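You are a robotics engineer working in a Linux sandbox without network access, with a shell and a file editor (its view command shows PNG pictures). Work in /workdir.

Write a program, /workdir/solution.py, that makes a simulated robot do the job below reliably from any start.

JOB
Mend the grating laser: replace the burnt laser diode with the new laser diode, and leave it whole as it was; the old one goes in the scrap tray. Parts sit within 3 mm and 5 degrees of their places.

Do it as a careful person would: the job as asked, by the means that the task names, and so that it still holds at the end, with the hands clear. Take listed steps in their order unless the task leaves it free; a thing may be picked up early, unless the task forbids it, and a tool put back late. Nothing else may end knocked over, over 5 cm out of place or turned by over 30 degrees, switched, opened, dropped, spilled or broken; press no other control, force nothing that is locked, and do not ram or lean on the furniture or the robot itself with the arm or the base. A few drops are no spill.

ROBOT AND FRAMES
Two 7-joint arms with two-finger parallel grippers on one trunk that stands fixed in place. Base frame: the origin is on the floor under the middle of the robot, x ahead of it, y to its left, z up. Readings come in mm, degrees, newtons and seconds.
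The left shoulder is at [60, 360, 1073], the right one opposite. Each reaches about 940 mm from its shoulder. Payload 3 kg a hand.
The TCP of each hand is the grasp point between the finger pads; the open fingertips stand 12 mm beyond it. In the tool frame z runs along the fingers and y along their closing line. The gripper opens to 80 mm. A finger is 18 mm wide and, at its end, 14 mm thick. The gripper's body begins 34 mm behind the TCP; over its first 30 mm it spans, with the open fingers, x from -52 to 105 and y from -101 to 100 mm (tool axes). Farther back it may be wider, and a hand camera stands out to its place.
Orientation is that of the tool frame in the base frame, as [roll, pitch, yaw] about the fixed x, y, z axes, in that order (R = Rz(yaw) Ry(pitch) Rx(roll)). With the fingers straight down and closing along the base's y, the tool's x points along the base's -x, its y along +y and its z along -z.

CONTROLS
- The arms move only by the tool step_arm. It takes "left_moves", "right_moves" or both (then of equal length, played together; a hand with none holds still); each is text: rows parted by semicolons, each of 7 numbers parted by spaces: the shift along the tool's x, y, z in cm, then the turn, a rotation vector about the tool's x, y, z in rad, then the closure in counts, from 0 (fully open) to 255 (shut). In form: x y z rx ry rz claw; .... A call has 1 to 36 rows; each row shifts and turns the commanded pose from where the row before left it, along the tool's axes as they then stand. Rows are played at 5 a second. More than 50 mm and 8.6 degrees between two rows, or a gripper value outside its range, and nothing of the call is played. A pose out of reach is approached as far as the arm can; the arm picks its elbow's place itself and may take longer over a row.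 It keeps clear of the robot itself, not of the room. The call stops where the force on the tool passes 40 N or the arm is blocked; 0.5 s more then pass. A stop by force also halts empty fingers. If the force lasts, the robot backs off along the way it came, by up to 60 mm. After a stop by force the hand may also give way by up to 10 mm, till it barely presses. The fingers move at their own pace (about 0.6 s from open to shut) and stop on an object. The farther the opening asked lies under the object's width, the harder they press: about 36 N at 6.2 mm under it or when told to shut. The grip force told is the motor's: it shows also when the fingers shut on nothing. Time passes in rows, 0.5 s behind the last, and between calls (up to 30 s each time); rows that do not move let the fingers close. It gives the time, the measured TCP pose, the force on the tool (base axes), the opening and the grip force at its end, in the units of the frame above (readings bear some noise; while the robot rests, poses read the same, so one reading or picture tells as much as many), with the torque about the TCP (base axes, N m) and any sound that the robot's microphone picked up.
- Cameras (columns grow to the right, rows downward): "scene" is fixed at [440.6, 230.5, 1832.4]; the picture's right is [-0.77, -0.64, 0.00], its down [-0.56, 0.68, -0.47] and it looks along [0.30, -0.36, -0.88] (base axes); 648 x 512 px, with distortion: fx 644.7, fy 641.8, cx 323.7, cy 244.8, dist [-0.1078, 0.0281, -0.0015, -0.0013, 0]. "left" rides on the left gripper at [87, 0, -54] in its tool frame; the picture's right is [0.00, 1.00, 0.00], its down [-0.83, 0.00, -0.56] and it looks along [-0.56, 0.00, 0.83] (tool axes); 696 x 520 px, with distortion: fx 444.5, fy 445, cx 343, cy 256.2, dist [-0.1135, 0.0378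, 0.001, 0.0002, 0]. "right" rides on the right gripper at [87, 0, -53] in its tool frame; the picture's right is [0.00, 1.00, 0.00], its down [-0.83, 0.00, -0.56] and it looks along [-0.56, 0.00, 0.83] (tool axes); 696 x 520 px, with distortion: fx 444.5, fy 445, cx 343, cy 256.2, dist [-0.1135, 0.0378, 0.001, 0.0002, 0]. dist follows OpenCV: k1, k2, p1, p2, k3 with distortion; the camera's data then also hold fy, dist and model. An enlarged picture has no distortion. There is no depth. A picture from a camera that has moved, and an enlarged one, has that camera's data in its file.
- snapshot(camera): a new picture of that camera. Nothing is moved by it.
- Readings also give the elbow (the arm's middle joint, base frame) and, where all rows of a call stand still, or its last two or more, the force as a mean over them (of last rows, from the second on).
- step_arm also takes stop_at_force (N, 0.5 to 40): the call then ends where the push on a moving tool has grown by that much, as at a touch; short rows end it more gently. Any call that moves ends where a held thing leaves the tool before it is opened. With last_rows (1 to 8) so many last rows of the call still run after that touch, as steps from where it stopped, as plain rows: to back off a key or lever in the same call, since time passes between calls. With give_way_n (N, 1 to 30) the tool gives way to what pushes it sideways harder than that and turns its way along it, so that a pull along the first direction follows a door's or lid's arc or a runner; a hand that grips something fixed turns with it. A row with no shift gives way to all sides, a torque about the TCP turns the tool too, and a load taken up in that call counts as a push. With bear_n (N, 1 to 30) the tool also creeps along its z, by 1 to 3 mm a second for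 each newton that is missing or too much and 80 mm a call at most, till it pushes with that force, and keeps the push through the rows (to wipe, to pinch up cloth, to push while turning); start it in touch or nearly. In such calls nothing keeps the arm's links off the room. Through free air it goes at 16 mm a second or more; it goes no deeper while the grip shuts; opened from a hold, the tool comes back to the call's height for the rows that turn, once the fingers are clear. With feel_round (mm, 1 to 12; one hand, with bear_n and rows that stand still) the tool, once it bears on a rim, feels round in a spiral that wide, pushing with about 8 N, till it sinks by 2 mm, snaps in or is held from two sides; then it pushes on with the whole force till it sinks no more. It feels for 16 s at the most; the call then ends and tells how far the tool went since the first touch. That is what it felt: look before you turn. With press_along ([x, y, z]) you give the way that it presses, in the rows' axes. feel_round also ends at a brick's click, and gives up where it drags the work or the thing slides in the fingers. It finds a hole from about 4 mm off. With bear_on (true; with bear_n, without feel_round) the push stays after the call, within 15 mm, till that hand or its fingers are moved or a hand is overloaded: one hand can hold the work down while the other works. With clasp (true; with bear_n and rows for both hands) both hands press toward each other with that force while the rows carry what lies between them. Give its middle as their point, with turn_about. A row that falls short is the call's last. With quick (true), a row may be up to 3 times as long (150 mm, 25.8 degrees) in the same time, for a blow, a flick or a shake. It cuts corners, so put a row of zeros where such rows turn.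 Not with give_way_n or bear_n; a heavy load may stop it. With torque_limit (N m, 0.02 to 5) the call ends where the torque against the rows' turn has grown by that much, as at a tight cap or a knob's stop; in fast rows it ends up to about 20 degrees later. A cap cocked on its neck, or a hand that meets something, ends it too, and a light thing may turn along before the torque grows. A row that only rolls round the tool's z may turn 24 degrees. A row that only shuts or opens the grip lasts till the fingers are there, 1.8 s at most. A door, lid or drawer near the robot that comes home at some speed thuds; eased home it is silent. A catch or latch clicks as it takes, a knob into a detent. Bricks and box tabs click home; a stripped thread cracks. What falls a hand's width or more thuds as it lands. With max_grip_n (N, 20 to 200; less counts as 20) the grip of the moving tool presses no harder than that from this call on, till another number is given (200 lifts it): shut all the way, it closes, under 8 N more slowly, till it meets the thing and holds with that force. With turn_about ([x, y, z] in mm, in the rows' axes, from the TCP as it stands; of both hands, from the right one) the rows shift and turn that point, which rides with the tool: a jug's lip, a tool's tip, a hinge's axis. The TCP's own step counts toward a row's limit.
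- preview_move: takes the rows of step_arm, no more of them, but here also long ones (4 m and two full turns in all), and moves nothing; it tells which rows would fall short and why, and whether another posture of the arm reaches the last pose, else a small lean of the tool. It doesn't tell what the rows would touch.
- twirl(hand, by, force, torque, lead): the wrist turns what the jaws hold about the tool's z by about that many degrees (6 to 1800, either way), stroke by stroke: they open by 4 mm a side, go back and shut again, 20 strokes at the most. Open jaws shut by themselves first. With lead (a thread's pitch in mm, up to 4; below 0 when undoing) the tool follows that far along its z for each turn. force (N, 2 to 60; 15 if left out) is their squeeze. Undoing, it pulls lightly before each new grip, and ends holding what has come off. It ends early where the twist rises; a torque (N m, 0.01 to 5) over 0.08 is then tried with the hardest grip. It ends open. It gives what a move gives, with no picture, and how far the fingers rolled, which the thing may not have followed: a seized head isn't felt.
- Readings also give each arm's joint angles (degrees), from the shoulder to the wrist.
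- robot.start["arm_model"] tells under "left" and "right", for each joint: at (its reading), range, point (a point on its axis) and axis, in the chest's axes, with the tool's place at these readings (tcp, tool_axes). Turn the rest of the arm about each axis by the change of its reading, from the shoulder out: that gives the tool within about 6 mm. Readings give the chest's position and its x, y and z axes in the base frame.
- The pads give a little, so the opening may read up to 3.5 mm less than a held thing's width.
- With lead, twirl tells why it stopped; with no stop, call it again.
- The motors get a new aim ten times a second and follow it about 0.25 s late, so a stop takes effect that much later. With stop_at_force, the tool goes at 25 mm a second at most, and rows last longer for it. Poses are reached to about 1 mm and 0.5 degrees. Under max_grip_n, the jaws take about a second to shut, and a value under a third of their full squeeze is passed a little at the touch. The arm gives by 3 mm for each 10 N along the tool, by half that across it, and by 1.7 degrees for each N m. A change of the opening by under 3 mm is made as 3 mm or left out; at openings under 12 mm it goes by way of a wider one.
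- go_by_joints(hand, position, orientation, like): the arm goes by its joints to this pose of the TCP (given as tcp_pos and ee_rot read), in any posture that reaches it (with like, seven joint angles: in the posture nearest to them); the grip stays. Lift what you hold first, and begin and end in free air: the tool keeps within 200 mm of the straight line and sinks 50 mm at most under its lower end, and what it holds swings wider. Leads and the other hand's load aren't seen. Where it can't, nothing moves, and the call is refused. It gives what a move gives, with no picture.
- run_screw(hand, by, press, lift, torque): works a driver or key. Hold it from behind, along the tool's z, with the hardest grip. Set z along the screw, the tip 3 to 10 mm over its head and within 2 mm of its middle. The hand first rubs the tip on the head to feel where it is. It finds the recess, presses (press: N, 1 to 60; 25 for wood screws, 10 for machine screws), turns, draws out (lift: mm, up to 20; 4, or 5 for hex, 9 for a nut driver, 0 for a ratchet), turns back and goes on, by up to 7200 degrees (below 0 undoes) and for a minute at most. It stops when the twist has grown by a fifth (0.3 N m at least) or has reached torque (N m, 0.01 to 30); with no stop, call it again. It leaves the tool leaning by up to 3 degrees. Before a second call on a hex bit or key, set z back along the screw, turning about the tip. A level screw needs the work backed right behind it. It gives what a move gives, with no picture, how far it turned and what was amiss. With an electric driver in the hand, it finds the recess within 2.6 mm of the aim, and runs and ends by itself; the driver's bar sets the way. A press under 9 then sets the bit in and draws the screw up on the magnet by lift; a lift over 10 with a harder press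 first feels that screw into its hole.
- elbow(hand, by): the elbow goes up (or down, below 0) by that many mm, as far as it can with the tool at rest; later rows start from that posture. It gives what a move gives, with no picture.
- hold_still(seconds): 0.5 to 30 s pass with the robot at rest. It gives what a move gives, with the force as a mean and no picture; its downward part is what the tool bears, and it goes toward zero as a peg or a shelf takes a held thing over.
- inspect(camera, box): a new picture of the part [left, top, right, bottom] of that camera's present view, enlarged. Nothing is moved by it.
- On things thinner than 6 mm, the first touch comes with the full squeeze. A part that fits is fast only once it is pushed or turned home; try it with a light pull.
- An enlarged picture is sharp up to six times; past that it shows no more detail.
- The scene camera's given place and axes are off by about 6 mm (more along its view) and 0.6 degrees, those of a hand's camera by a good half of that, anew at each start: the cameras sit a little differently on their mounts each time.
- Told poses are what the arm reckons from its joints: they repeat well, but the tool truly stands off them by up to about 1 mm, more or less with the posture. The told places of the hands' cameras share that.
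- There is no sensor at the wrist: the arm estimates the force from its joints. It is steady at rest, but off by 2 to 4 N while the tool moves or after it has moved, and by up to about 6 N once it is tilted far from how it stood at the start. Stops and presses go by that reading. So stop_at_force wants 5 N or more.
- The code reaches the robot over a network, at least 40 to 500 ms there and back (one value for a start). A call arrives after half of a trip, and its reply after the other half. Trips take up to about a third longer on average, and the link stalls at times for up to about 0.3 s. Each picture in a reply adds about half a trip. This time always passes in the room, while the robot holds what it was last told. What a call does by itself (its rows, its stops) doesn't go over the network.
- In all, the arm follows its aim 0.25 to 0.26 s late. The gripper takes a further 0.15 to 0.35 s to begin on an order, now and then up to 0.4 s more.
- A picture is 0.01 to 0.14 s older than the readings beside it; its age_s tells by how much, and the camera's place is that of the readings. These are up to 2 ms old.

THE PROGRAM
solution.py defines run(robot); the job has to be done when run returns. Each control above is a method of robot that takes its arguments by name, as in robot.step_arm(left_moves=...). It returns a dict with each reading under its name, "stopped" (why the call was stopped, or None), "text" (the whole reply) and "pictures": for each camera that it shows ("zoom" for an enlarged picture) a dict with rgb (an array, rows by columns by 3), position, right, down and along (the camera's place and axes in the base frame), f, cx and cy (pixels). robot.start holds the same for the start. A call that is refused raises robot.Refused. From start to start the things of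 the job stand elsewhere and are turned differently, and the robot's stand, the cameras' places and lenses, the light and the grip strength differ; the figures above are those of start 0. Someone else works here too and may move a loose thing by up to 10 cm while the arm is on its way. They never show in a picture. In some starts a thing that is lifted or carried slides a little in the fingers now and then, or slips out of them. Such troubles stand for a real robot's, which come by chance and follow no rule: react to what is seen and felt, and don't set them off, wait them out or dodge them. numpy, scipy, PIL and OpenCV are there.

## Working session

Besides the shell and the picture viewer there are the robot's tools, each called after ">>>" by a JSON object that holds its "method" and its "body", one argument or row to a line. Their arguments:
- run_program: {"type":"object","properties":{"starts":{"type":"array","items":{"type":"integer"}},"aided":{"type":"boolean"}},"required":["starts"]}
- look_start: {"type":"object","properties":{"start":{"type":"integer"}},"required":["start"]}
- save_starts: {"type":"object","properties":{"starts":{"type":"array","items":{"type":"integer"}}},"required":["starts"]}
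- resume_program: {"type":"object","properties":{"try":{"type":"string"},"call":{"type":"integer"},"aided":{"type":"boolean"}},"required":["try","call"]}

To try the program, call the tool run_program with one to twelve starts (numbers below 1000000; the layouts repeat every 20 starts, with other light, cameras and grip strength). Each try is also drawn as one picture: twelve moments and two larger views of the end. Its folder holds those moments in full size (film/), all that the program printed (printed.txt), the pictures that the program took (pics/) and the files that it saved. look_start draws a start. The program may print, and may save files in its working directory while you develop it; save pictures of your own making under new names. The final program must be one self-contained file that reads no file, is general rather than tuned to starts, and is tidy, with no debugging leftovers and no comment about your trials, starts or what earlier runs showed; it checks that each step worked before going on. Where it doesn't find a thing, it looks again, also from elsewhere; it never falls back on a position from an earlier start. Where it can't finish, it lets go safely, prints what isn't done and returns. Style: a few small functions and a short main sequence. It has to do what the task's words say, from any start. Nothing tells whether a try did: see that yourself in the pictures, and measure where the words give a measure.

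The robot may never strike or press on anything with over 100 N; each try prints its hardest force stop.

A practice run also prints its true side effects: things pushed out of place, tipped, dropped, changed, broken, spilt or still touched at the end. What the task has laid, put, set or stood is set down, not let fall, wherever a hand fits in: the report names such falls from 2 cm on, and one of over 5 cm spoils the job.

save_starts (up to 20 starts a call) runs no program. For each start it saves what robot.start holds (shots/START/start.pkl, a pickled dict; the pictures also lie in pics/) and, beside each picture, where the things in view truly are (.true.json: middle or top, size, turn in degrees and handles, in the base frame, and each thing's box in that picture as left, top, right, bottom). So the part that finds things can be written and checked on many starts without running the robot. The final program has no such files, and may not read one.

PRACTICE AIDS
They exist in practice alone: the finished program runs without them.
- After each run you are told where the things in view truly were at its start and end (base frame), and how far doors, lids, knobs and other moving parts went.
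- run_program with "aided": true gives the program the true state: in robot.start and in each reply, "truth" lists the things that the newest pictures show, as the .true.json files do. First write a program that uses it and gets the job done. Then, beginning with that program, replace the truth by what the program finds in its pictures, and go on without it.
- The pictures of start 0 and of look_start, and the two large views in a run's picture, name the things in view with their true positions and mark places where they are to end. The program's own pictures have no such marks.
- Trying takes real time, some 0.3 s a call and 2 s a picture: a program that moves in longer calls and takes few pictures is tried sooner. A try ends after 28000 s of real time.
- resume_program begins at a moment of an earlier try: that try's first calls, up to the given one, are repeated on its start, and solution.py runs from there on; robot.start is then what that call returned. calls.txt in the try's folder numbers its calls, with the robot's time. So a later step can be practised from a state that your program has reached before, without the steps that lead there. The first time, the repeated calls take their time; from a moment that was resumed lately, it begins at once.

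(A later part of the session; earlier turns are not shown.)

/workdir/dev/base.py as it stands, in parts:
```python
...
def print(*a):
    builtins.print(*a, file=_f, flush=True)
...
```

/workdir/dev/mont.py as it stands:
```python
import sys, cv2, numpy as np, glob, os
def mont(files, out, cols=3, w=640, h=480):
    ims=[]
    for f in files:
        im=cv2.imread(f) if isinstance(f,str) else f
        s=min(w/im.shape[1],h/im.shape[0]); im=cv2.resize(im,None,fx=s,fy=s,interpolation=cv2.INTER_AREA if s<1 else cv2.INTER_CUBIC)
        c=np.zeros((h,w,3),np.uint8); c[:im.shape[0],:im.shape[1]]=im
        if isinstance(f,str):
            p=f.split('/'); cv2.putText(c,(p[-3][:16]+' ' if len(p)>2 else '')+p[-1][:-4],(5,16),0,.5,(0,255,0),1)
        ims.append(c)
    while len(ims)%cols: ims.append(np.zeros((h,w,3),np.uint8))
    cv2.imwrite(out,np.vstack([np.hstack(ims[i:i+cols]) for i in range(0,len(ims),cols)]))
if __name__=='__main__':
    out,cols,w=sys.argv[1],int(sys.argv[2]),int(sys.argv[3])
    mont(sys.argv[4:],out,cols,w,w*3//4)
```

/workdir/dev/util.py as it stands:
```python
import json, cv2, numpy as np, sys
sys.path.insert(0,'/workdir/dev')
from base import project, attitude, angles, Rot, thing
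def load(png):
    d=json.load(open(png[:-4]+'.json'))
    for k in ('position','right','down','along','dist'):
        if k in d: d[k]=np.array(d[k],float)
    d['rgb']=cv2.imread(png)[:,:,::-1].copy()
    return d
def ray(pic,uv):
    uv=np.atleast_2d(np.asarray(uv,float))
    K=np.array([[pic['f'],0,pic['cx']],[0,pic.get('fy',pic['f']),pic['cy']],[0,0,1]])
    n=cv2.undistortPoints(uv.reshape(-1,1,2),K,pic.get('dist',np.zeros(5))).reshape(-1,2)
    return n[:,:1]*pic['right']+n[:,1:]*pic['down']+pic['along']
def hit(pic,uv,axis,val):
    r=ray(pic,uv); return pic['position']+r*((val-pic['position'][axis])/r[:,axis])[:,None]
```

View /workdir/pics/a.png

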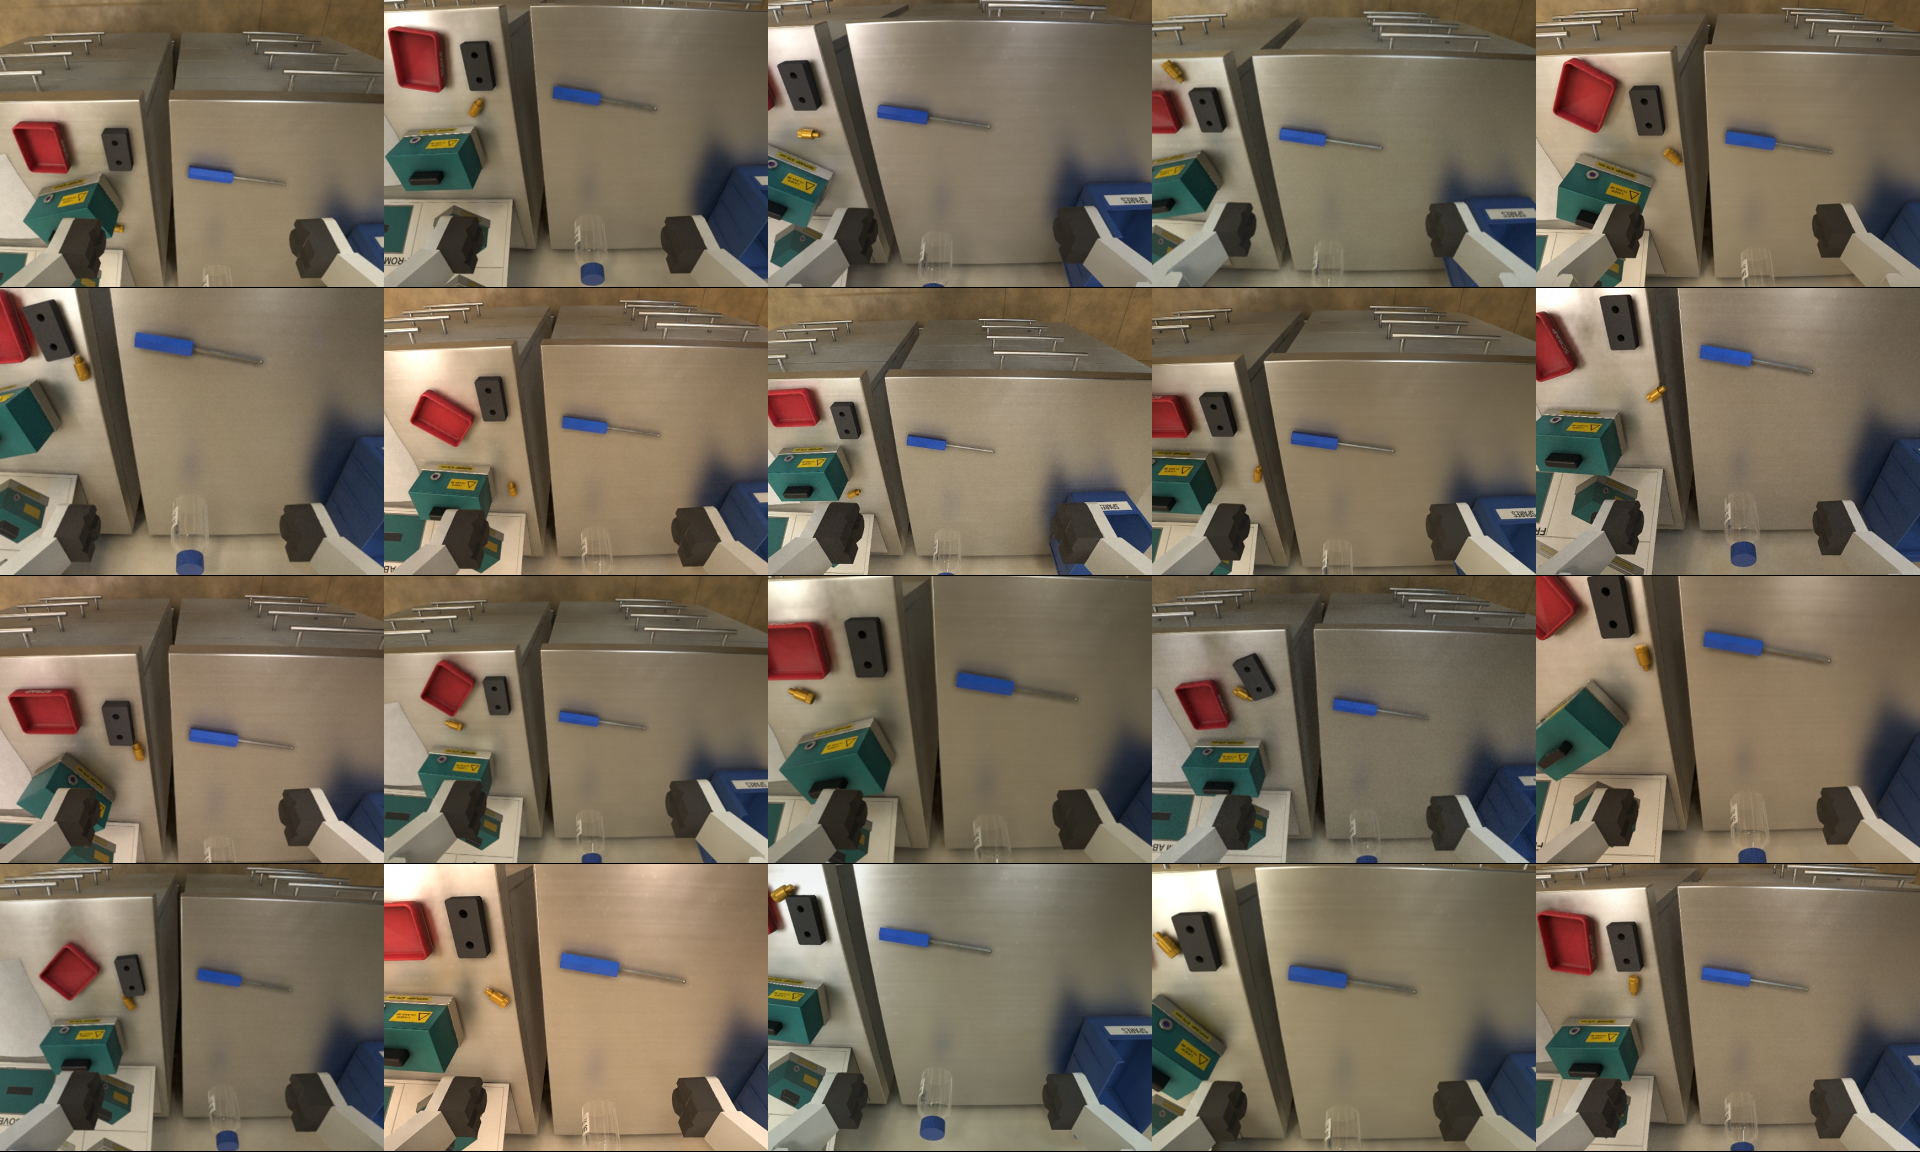

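```bash
cd /workdir/dev; cat > colstat.py <<'EOF'
import pickle, json, numpy as np, cv2
from util import *
np.set_printoptions(precision=2,suppress=True,linewidth=200)
def chroma(rgb):
    l=np.log(cv2.GaussianBlur(rgb.astype(np.float32),(0,0),.8)+6)
    return np.dstack([l[...,0]-l[...,1], l[...,2]-l[...,1], l.mean(2)])
out={}
for s in range(20):
    d=pickle.load(open(f'/workdir/shots/{s}/start.pkl','rb'))
    for cam in ('left','right','scene'):
        p=d['pictures'][cam]; c=chroma(p['rgb'])
        T={t['name']:t for t in json.load(open(f'/workdir/shots/{s}/pics/000_{cam}.true.json'))['things']}
        w=np.median(c.reshape(-1,3),0); c=c-w
        out.setdefault('white_'+cam,[]).append(w[None])
        for n in ('new laser diode','laser hood','scrap tray','diode holder'):
            if n in T and 'box' in T[n]:
                l,t,r,b=T[n]['box']; k=.25
                reg=c[max(0,int(t+k*(b-t))):max(0,int(b-k*(b-t))),max(0,int(l+k*(r-l))):max(0,int(r-k*(r-l)))].reshape(-1,3)
                if len(reg)>10: out.setdefault(n+'_'+('s' if cam=='scene' else 'h'),[]).append(np.median(reg,0)[None])
        if cam!='scene':
            out.setdefault('floor',[]).append(np.median(c[:10].reshape(-1,3),0)[None])
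for k,v in out.items():
    v=np.vstack(v); print(k,len(v),'\n',np.percentile(v,[0,10,50,90,100],axis=0).T)
EOF
python3 colstat.py | tr '\n' ' ' | sed 's/\]\] /]]\n/g'
python3 - <<'EOF'
import pickle,numpy as np,cv2,sys
sys.path.insert(0,'/workdir/dev')
from mont import mont
L=dict(pickle.load(open('/workdir/runs/007_start2/log.pkl','rb')))
L2=dict(pickle.load(open('/workdir/runs/006_start1/log.pkl','rb')))
ims=[]
for r in (L['l0'],L2['n1z'],L2['s1']):
    rgb=list(r['pictures'].values())[0]['rgb']
    l=np.log(cv2.GaussianBlur(rgb.astype(np.float32),(0,0),.8)+6)
    u=l[...,0]-l[...,1]; v=l[...,1]-l[...,2]
    ims+=[rgb[:,:,::-1],cv2.applyColorMap(np.clip((u+.5)*128,0,255).astype(np.uint8),cv2.COLORMAP_TURBO),cv2.applyColorMap(np.clip((v+.5)*128,0,255).astype(np.uint8),cv2.COLORMAP_TURBO)]
mont(ims,'/workdir/pics/a.png',3,520,390)
EOF
```

```text
white_left 20   [[ 0.03  0.06  0.1   0.14  0.17]  [-0.23 -0.21 -0.19 -0.15 -0.14]  [ 4.59  4.63  4.73  4.81  4.97]]
new laser diode_h 32   [[ 0.18  0.2   0.24  0.26  0.31]  [-1.06 -1.01 -0.91 -0.8  -0.77]  [-0.69 -0.51 -0.27 -0.13  0.15]]
laser hood_h 40   [[-0.83 -0.76 -0.72 -0.58 -0.03]  [ 0.03  0.04  0.08  0.1   0.14]  [-0.99 -0.89 -0.63 -0.45 -0.36]]
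scrap tray_h 38   [[ 0.71  0.95  1.11  1.2   1.25]  [ 0.05  0.15  0.17  0.2   0.23]  [-1.25 -0.89 -0.56 -0.41 -0.34]]
diode holder_h 37   [[-0.03 -0.03 -0.02  0.02  0.09]  [-0.09 -0.02  0.07  0.09  0.1 ]  [-1.99 -1.42 -0.64 -0.55 -0.52]]
floor 40   [[-0.02 -0.01  0.08  0.1   0.1 ]  [-0.19 -0.18 -0.16  0.03  0.07]  [-0.4  -0.29 -0.17  0.09  0.22]]
white_right 20   [[ 0.02  0.04  0.06  0.1   0.13]  [-0.19 -0.19 -0.15 -0.1  -0.08]  [ 4.53  4.57  4.72  4.91  5.07]]
white_scene 20   [[ 0.01  0.06  0.08  0.14  0.16]  [-0.22 -0.22 -0.19 -0.13 -0.09]  [ 4.56  4.58  4.7   4.82  4.9 ]]
new laser diode_s 20   [[ 0.16  0.19  0.22  0.24  0.25]  [-0.89 -0.85 -0.79 -0.73 -0.64]  [-0.49 -0.37 -0.27 -0.18 -0.15]]
laser hood_s 20   [[-0.74 -0.71 -0.68 -0.66 -0.63]  [ 0.05  0.07  0.1   0.11  0.12]  [-0.82 -0.76 -0.61 -0.54 -0.51]]
scrap tray_s 20   [[ 0.99  1.04  1.12  1.15  1.21]  [ 0.15  0.18  0.2   0.23  0.27]  [-0.77 -0.67 -0.6  -0.52 -0.48]]
diode holder_s 20   [[-0.04 -0.04 -0.03 -0.02 -0.01]  [ 0.04  0.06  0.08  0.1   0.11]  [-0.83 -0.81 -0.7  -0.58  0.39]]
```

View /workdir/pics/a.png

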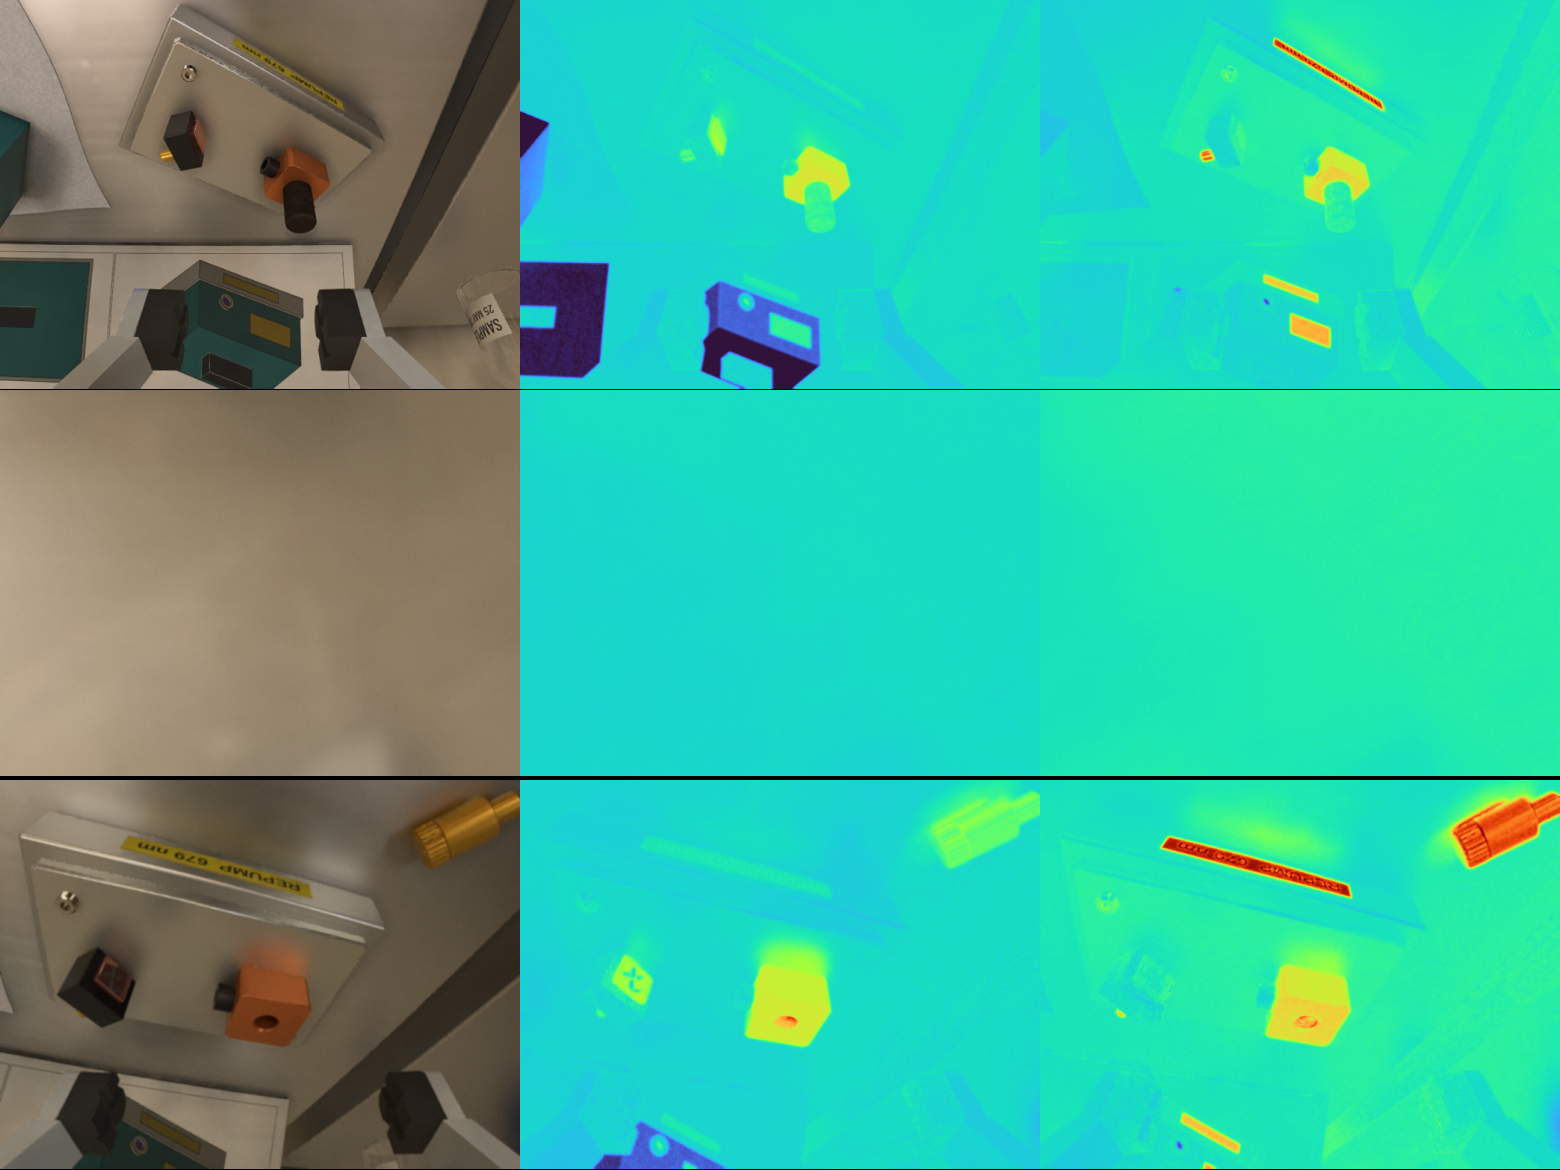

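```bash
cd /workdir; ls; ls dev runs; cat dev/base.py; cat dev/util.py dev/mont.py dev/showlog.py
```

```text
dev
pics
runs
shots
solution.py
start0
dev:
base.py
colstat.py
mont.py
showlog.py
util.py

runs:
002_start0
003_start0
004_start0
005_start1
006_start1
007_start12
007_start2
007_start5
007_start6
008_start12
import numpy as np, cv2, pickle
from scipy.spatial.transform import Rotation as Rot
np.set_printoptions(precision=2, suppress=True, linewidth=200)
FLIP = np.diag([-1., 1., -1.])
def attitude(yaw, lean=0, side=0):
    return Rot.from_euler('ZYX', [yaw, -lean, side], degrees=True).as_matrix() @ FLIP
def angles(R, near):
    y, l, s = Rot.from_matrix(R@FLIP).as_euler('ZYX', degrees=True)
    return np.array([near+(y-near+180) % 360-180, -l, s])

class Arm:
    def __init__(s, robot, hand):
        s.robot, s.hand = robot, hand
        s.a = np.zeros(3)
        s.read(robot.start)
        s.claw = int(np.clip(round(255*(1-s.width/80)),0,255))
    def read(s, r):
        h = s.hand
        s.r = r
        s.p = np.array(r[h+'_tcp_pos'], float)
        s.R = Rot.from_euler('xyz', r[h+'_ee_rot'], degrees=True).as_matrix()
        s.a = angles(s.R, s.a[0])
        s.width = r[h+'_grip_width']; s.force = np.array(r[h+'_force'])
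        return r
    def rows(s, p, a, step, turn):
        d = np.asarray(p, float)-s.p; da = np.asarray(a,float)-s.a
        n = int(max(1, np.ceil(np.linalg.norm(d)/step), np.ceil(np.linalg.norm(da)/turn)))
        out = []
        for i in range(n):
            Ri, Rj = attitude(*(s.a+da*i/n)), attitude(*(s.a+da*(i+1)/n))
            out.append([*(Ri.T@d/n/10), *Rot.from_matrix(Ri.T@Rj).as_rotvec()])
        return out
    def text(s, rows):
        return '; '.join(' '.join('%.5f' % v for v in r[:6])+' %d' % s.claw for r in rows)
    def play(s, rows, **kw):
        r = s.read(s.robot.step_arm(**{s.hand+'_moves': s.text(rows)}, **kw))
        print(s.hand[0], 't', r['t'], s.p, s.a, 'F', s.force, 'w', s.width, 'J', r[s.hand+'_joint angles'], (r['stopped'] or '')[:70])
        return r
    def move(s, p, a=None, step=30, turn=7, **kw):
        a = s.a if a is None else np.array((list(a)+[0,0])[:3], float)
        rows = s.rows(p, a, step, turn)
        for i in range(0, len(rows), 36):
            part = rows[i:i+36]
            s.a = s.a+(a-s.a)*len(part)/(len(rows)-i)
            r = s.play(part, **kw)
            if r['stopped']: break
        return r
    def grip(s, width, **kw):
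        s.claw = int(np.clip(round(255*(1-width/80)),0,255))
        return s.play([[0]*6], **kw)

def project(pic, P):
    P = np.atleast_2d(np.asarray(P, float))-pic['position']
    z = P@pic['along']; x = P@pic['right']/z; y = P@pic['down']/z
    if 'dist' in pic and pic['dist'] is not None:
        k1,k2,p1,p2,k3 = pic['dist']; r2 = x*x+y*y; g = 1+r2*(k1+r2*(k2+r2*k3))
        x, y = x*g+2*p1*x*y+p2*(r2+2*x*x), y*g+p1*(r2+2*y*y)+2*p2*x*y
    return np.stack([pic['cx']+pic['f']*x, pic['cy']+pic.get('fy', pic['f'])*y], -1)

def thing(r, name):
    for x in r['truth']:
        if x['name'] == name: return x

def zoom(robot, cam, pic, P, half):
    u, v = project(pic, P)[0]
    H, W = pic['rgb'].shape[:2]
    u = np.clip(u, half, W-half); v = np.clip(v, half*.75, H-half*.75)
    return robot.inspect(camera=cam, box=[int(u-half), int(v-half*.75), int(u+half), int(v+half*.75)])
LOG = []
def look(robot, cam, P=None, half=None, tag=''):
    r = robot.snapshot(camera=cam)
    LOG.append((tag, r))
    if P is not None:
        r = zoom(robot, cam, r['pictures'][cam], P, half)
        LOG.append((tag+'z', r))
    return r
import builtins
_f = open('debug.txt','w') if __name__!='base' else None
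def print(*a):
    builtins.print(*a, file=_f, flush=True)
def run(robot):
    try: job(robot)
    finally: pickle.dump(LOG, open('log.pkl','wb'))
def st(r,*names):
    print('    ',[(n[:5],thing(r,n)['centre'],thing(r,n)['yaw'],thing(r,n)['tilt'],thing(r,n)['foot_top_z']) for n in names if thing(r,n)], r.get('heard'), [x for x in r['text'].split('\n') if ':' not in x or 'feel' in x or 'touch' in x])
def aim(target, cam_pos, xhint):
    al = np.asarray(target,float)-cam_pos; al/=np.linalg.norm(al)
    dn = np.asarray(xhint,float); dn = dn-al*(dn@al); dn/=np.linalg.norm(dn)
    rt = np.cross(dn, al)
    C = np.array([[0,1,0],[-.8274,0,-.5616],[-.5616,0,.8274]]).T
    R = np.stack([rt,dn,al],1)@C.T
    return np.asarray(cam_pos,float)-R@[87,0,-54], R
import json, cv2, numpy as np, sys
sys.path.insert(0,'/workdir/dev')
from base import project, attitude, angles, Rot, thing
def load(png):
    d=json.load(open(png[:-4]+'.json'))
    for k in ('position','right','down','along','dist'):
        if k in d: d[k]=np.array(d[k],float)
    d['rgb']=cv2.imread(png)[:,:,::-1].copy()
    return d
def ray(pic,uv):
    uv=np.atleast_2d(np.asarray(uv,float))
    K=np.array([[pic['f'],0,pic['cx']],[0,pic.get('fy',pic['f']),pic['cy']],[0,0,1]])
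    n=cv2.undistortPoints(uv.reshape(-1,1,2),K,pic.get('dist',np.zeros(5))).reshape(-1,2)
    return n[:,:1]*pic['right']+n[:,1:]*pic['down']+pic['along']
def hit(pic,uv,axis,val):
    r=ray(pic,uv); return pic['position']+r*((val-pic['position'][axis])/r[:,axis])[:,None]
import sys, cv2, numpy as np, glob, os
def mont(files, out, cols=3, w=640, h=480):
    ims=[]
    for f in files:
        im=cv2.imread(f) if isinstance(f,str) else f
        s=min(w/im.shape[1],h/im.shape[0]); im=cv2.resize(im,None,fx=s,fy=s,interpolation=cv2.INTER_AREA if s<1 else cv2.INTER_CUBIC)
        c=np.zeros((h,w,3),np.uint8); c[:im.shape[0],:im.shape[1]]=im
        if isinstance(f,str):
            p=f.split('/'); cv2.putText(c,(p[-3][:16]+' ' if len(p)>2 else '')+p[-1][:-4],(5,16),0,.5,(0,255,0),1)
        ims.append(c)
    while len(ims)%cols: ims.append(np.zeros((h,w,3),np.uint8))
    cv2.imwrite(out,np.vstack([np.hstack(ims[i:i+cols]) for i in range(0,len(ims),cols)]))
if __name__=='__main__':
    out,cols,w=sys.argv[1],int(sys.argv[2]),int(sys.argv[3])
    mont(sys.argv[4:],out,cols,w,w*3//4)
import pickle, sys, cv2
sys.path.insert(0,'/workdir/dev')
from mont import mont
L=pickle.load(open(sys.argv[1]+'/log.pkl','rb'))
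cols,w=int(sys.argv[2]),int(sys.argv[3]); want=sys.argv[4:]
ims=[]
for tag,r in L:
    if tag in want:
        p=list(r['pictures'].values())[0]
        im=p['rgb'][:,:,::-1].copy(); cv2.putText(im,tag,(5,25),0,.8,(0,255,0),2); ims.append(im)
mont(ims,'/workdir/pics/a.png',cols,w,w*3//4)
```

```bash
cd /workdir; cat shots/0/pics/000_scene.true.json | head -c 3000; echo; cat shots/0/pics/000_right.json; python3 -c "
import pickle
s=pickle.load(open('shots/0/start.pkl','rb'))
print(s.keys())
print(s['arm_model'])
print({k:(v if k!='rgb' else v.shape) for k,v in s['pictures']['right'].items()})
"
```

```text
{"time_s": 0.0, "things": [{"name": "grating laser", "centre": [753.0, 29.0, 895.0], "size": [132.0, 84.0, 50.0], "yaw": -72.0, "tilt": 0, "foot_top_z": [870.0, 920.0], "box": [202, 300, 287, 378]}, {"name": "laser hood", "centre": [752.0, 28.0, 932.0], "size": [127.0, 82.0, 77.0], "yaw": -72.0, "tilt": 0, "foot_top_z": [894.0, 971.0], "box": [198, 270, 285, 373]}, {"name": "new laser diode", "centre": [842.0, 77.0, 878.0], "size": [16.0, 16.0, 35.0], "yaw": 173.0, "tilt": 90, "foot_top_z": [867.0, 889.0], "box": [173, 311, 195, 329]}, {"name": "ecdl scrap", "top": [635.0, -4.0, 874.0], "size": [84.0, 64.0], "yaw": 178.0}, {"name": "diode holder", "centre": [640.0, 118.0, 879.0], "size": [38.0, 72.0, 18.0], "yaw": -90.0, "tilt": 0, "foot_top_z": [870.0, 888.0], "box": [235, 395, 287, 445]}, {"name": "ball driver", "centre": [697.0, 313.0, 881.0], "size": [170.0, 22.0, 22.0], "yaw": 80.0, "tilt": 11, "foot_top_z": [868.0, 894.0], "box": [108, 452, 193, 520]}, {"name": "scrap tray", "centre": [635.0, -4.0, 881.0], "size": [90.0, 70.0, 22.0], "yaw": 178.0, "tilt": 0, "foot_top_z": [870.0, 892.0], "box": [281, 328, 351, 396]}]}
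{"position": [378.3, -132.6, 1276.4], "right": [-0.0008, 1.0, -0.0015], "down": [0.8271, 0.0014, 0.562], "along": [0.562, -0.0008, -0.8271], "f": 444.5, "cx": 343.0, "cy": 256.2, "fy": 445.0, "dist": [-0.1135, 0.0378, 0.001, 0.0002, 0], "model": "radial", "age_s": 0.02}dict_keys(['stopped', 'text', 't', 'left_tcp_pos', 'left_ee_rot', 'left_force', 'left_wrist_torque', 'left_grip_width', 'left_grip_force', 'left_joint angles', 'left_elbow', 'right_tcp_pos', 'right_ee_rot', 'right_force', 'right_wrist_torque', 'right_grip_width', 'right_grip_force', 'right_joint angles', 'right_elbow', 'chest position', 'chest axes', 'pictures', 'arm_model'])
{'left': {'at': [6.67, -18.45, 8.38, 127.99, 2.82, 70.3, 13.66], 'range': [[-164.0, 164.0], [-99.0, 99.0], [-164.0, 164.0], [6.0, 174.0], [-164.0, 164.0], [-33.0, 179.0], [-209.0, 119.0]], 'point': [[60.0, 360.0, 0.0], [60.0, 360.0, 0.0], [-39.3, 371.6, 299.8], [36.2, 350.7, 325.6], [413.5, 254.7, 273.7], [413.5, 254.7, 273.7], [499.0, 233.9, 166.7]], 'axis': [[0.0, 0.0, -1.0], [0.1161, 0.9932, 0.0], [0.3144, -0.0368, -0.9486], [0.2522, 0.9666, 0.0461], [-0.9148, 0.2226, 0.3371], [0.2363, 0.9717, -0.0002], [0.0, 0.0002, 1.0]], 'slides': [False, False, False, False, False, False, False], 'tcp': [499.0, 233.9, 66.7], 'tool_axes': [[-1.0, 0.0001, 0.0], [0.0001, 1.0, -0.0002], [0.0, -0.0002, -1.0]]}, 'right': {'at': [18.47, -17.41, 9.1, 114.79, 2.75, 82.4, 26.74], 'range': [[-164.0, 164.0], [-99.0, 99.0], [-164.0, 164.0], [6.0, 174.0], [-164.0, 164.0], [-33.0, 179.0], [-209.0, 119.0]], 'point': [[60.0, -360.0, 0.0], [60.0, -360.0, 0.0], [-29.7, -389.9, 301.5], [39.9, -352.9, 325.9], [387.6, -172.9, 357.0], [387.6, -172.9, 357.0], [466.2, -133.2, 250.0]], 'axis': [[0.0, 0.0, 1.0], [-0.3167, 0.9485, 0.0], [-0.2838, -0.0948, 0.9542], [-0.4559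, 0.8888, -0.0473], [0.8848, 0.4469, -0.1318], [-0.4508, 0.8926, 0.0003], [0.0003, 0.0004, -1.0]], 'slides': [False, False, False, False, False, False, False], 'tcp': [466.2, -133.2, 150.0], 'tool_axes': [[-1.0, -0.0008, -0.0003], [-0.0008, 1.0, 0.0004], [0.0003, 0.0004, -1.0]]}}
{'position': array([ 378.3, -132.6, 1276.4]), 'right': array([-8.0e-04,  1.0e+00, -1.5e-03]), 'down': array([0.8271, 0.0014, 0.562 ]), 'along': array([ 5.620e-01, -8.000e-04, -8.271e-01]), 'f': 444.5, 'cx': 343.0, 'cy': 256.2, 'fy': 445.0, 'dist': array([-0.1135,  0.0378,  0.001 ,  0.0002,  0.    ]), 'model': 'radial', 'age_s': 0.02, 'rgb': (520, 696, 3)}
```

View /workdir/start0/pics/000_scene.png

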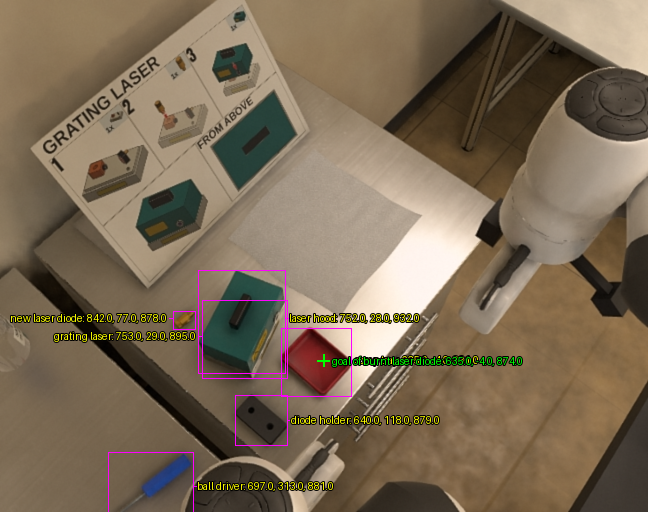

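```bash
cd /workdir; python3 dev/showlog.py runs/006_start1 4 480 f80 f30 f30z f10z hood0 hood1 hood2 hood3 l0 old0 old0z old1z s0z s1z s2z s3z
```

```text
(no output)
```

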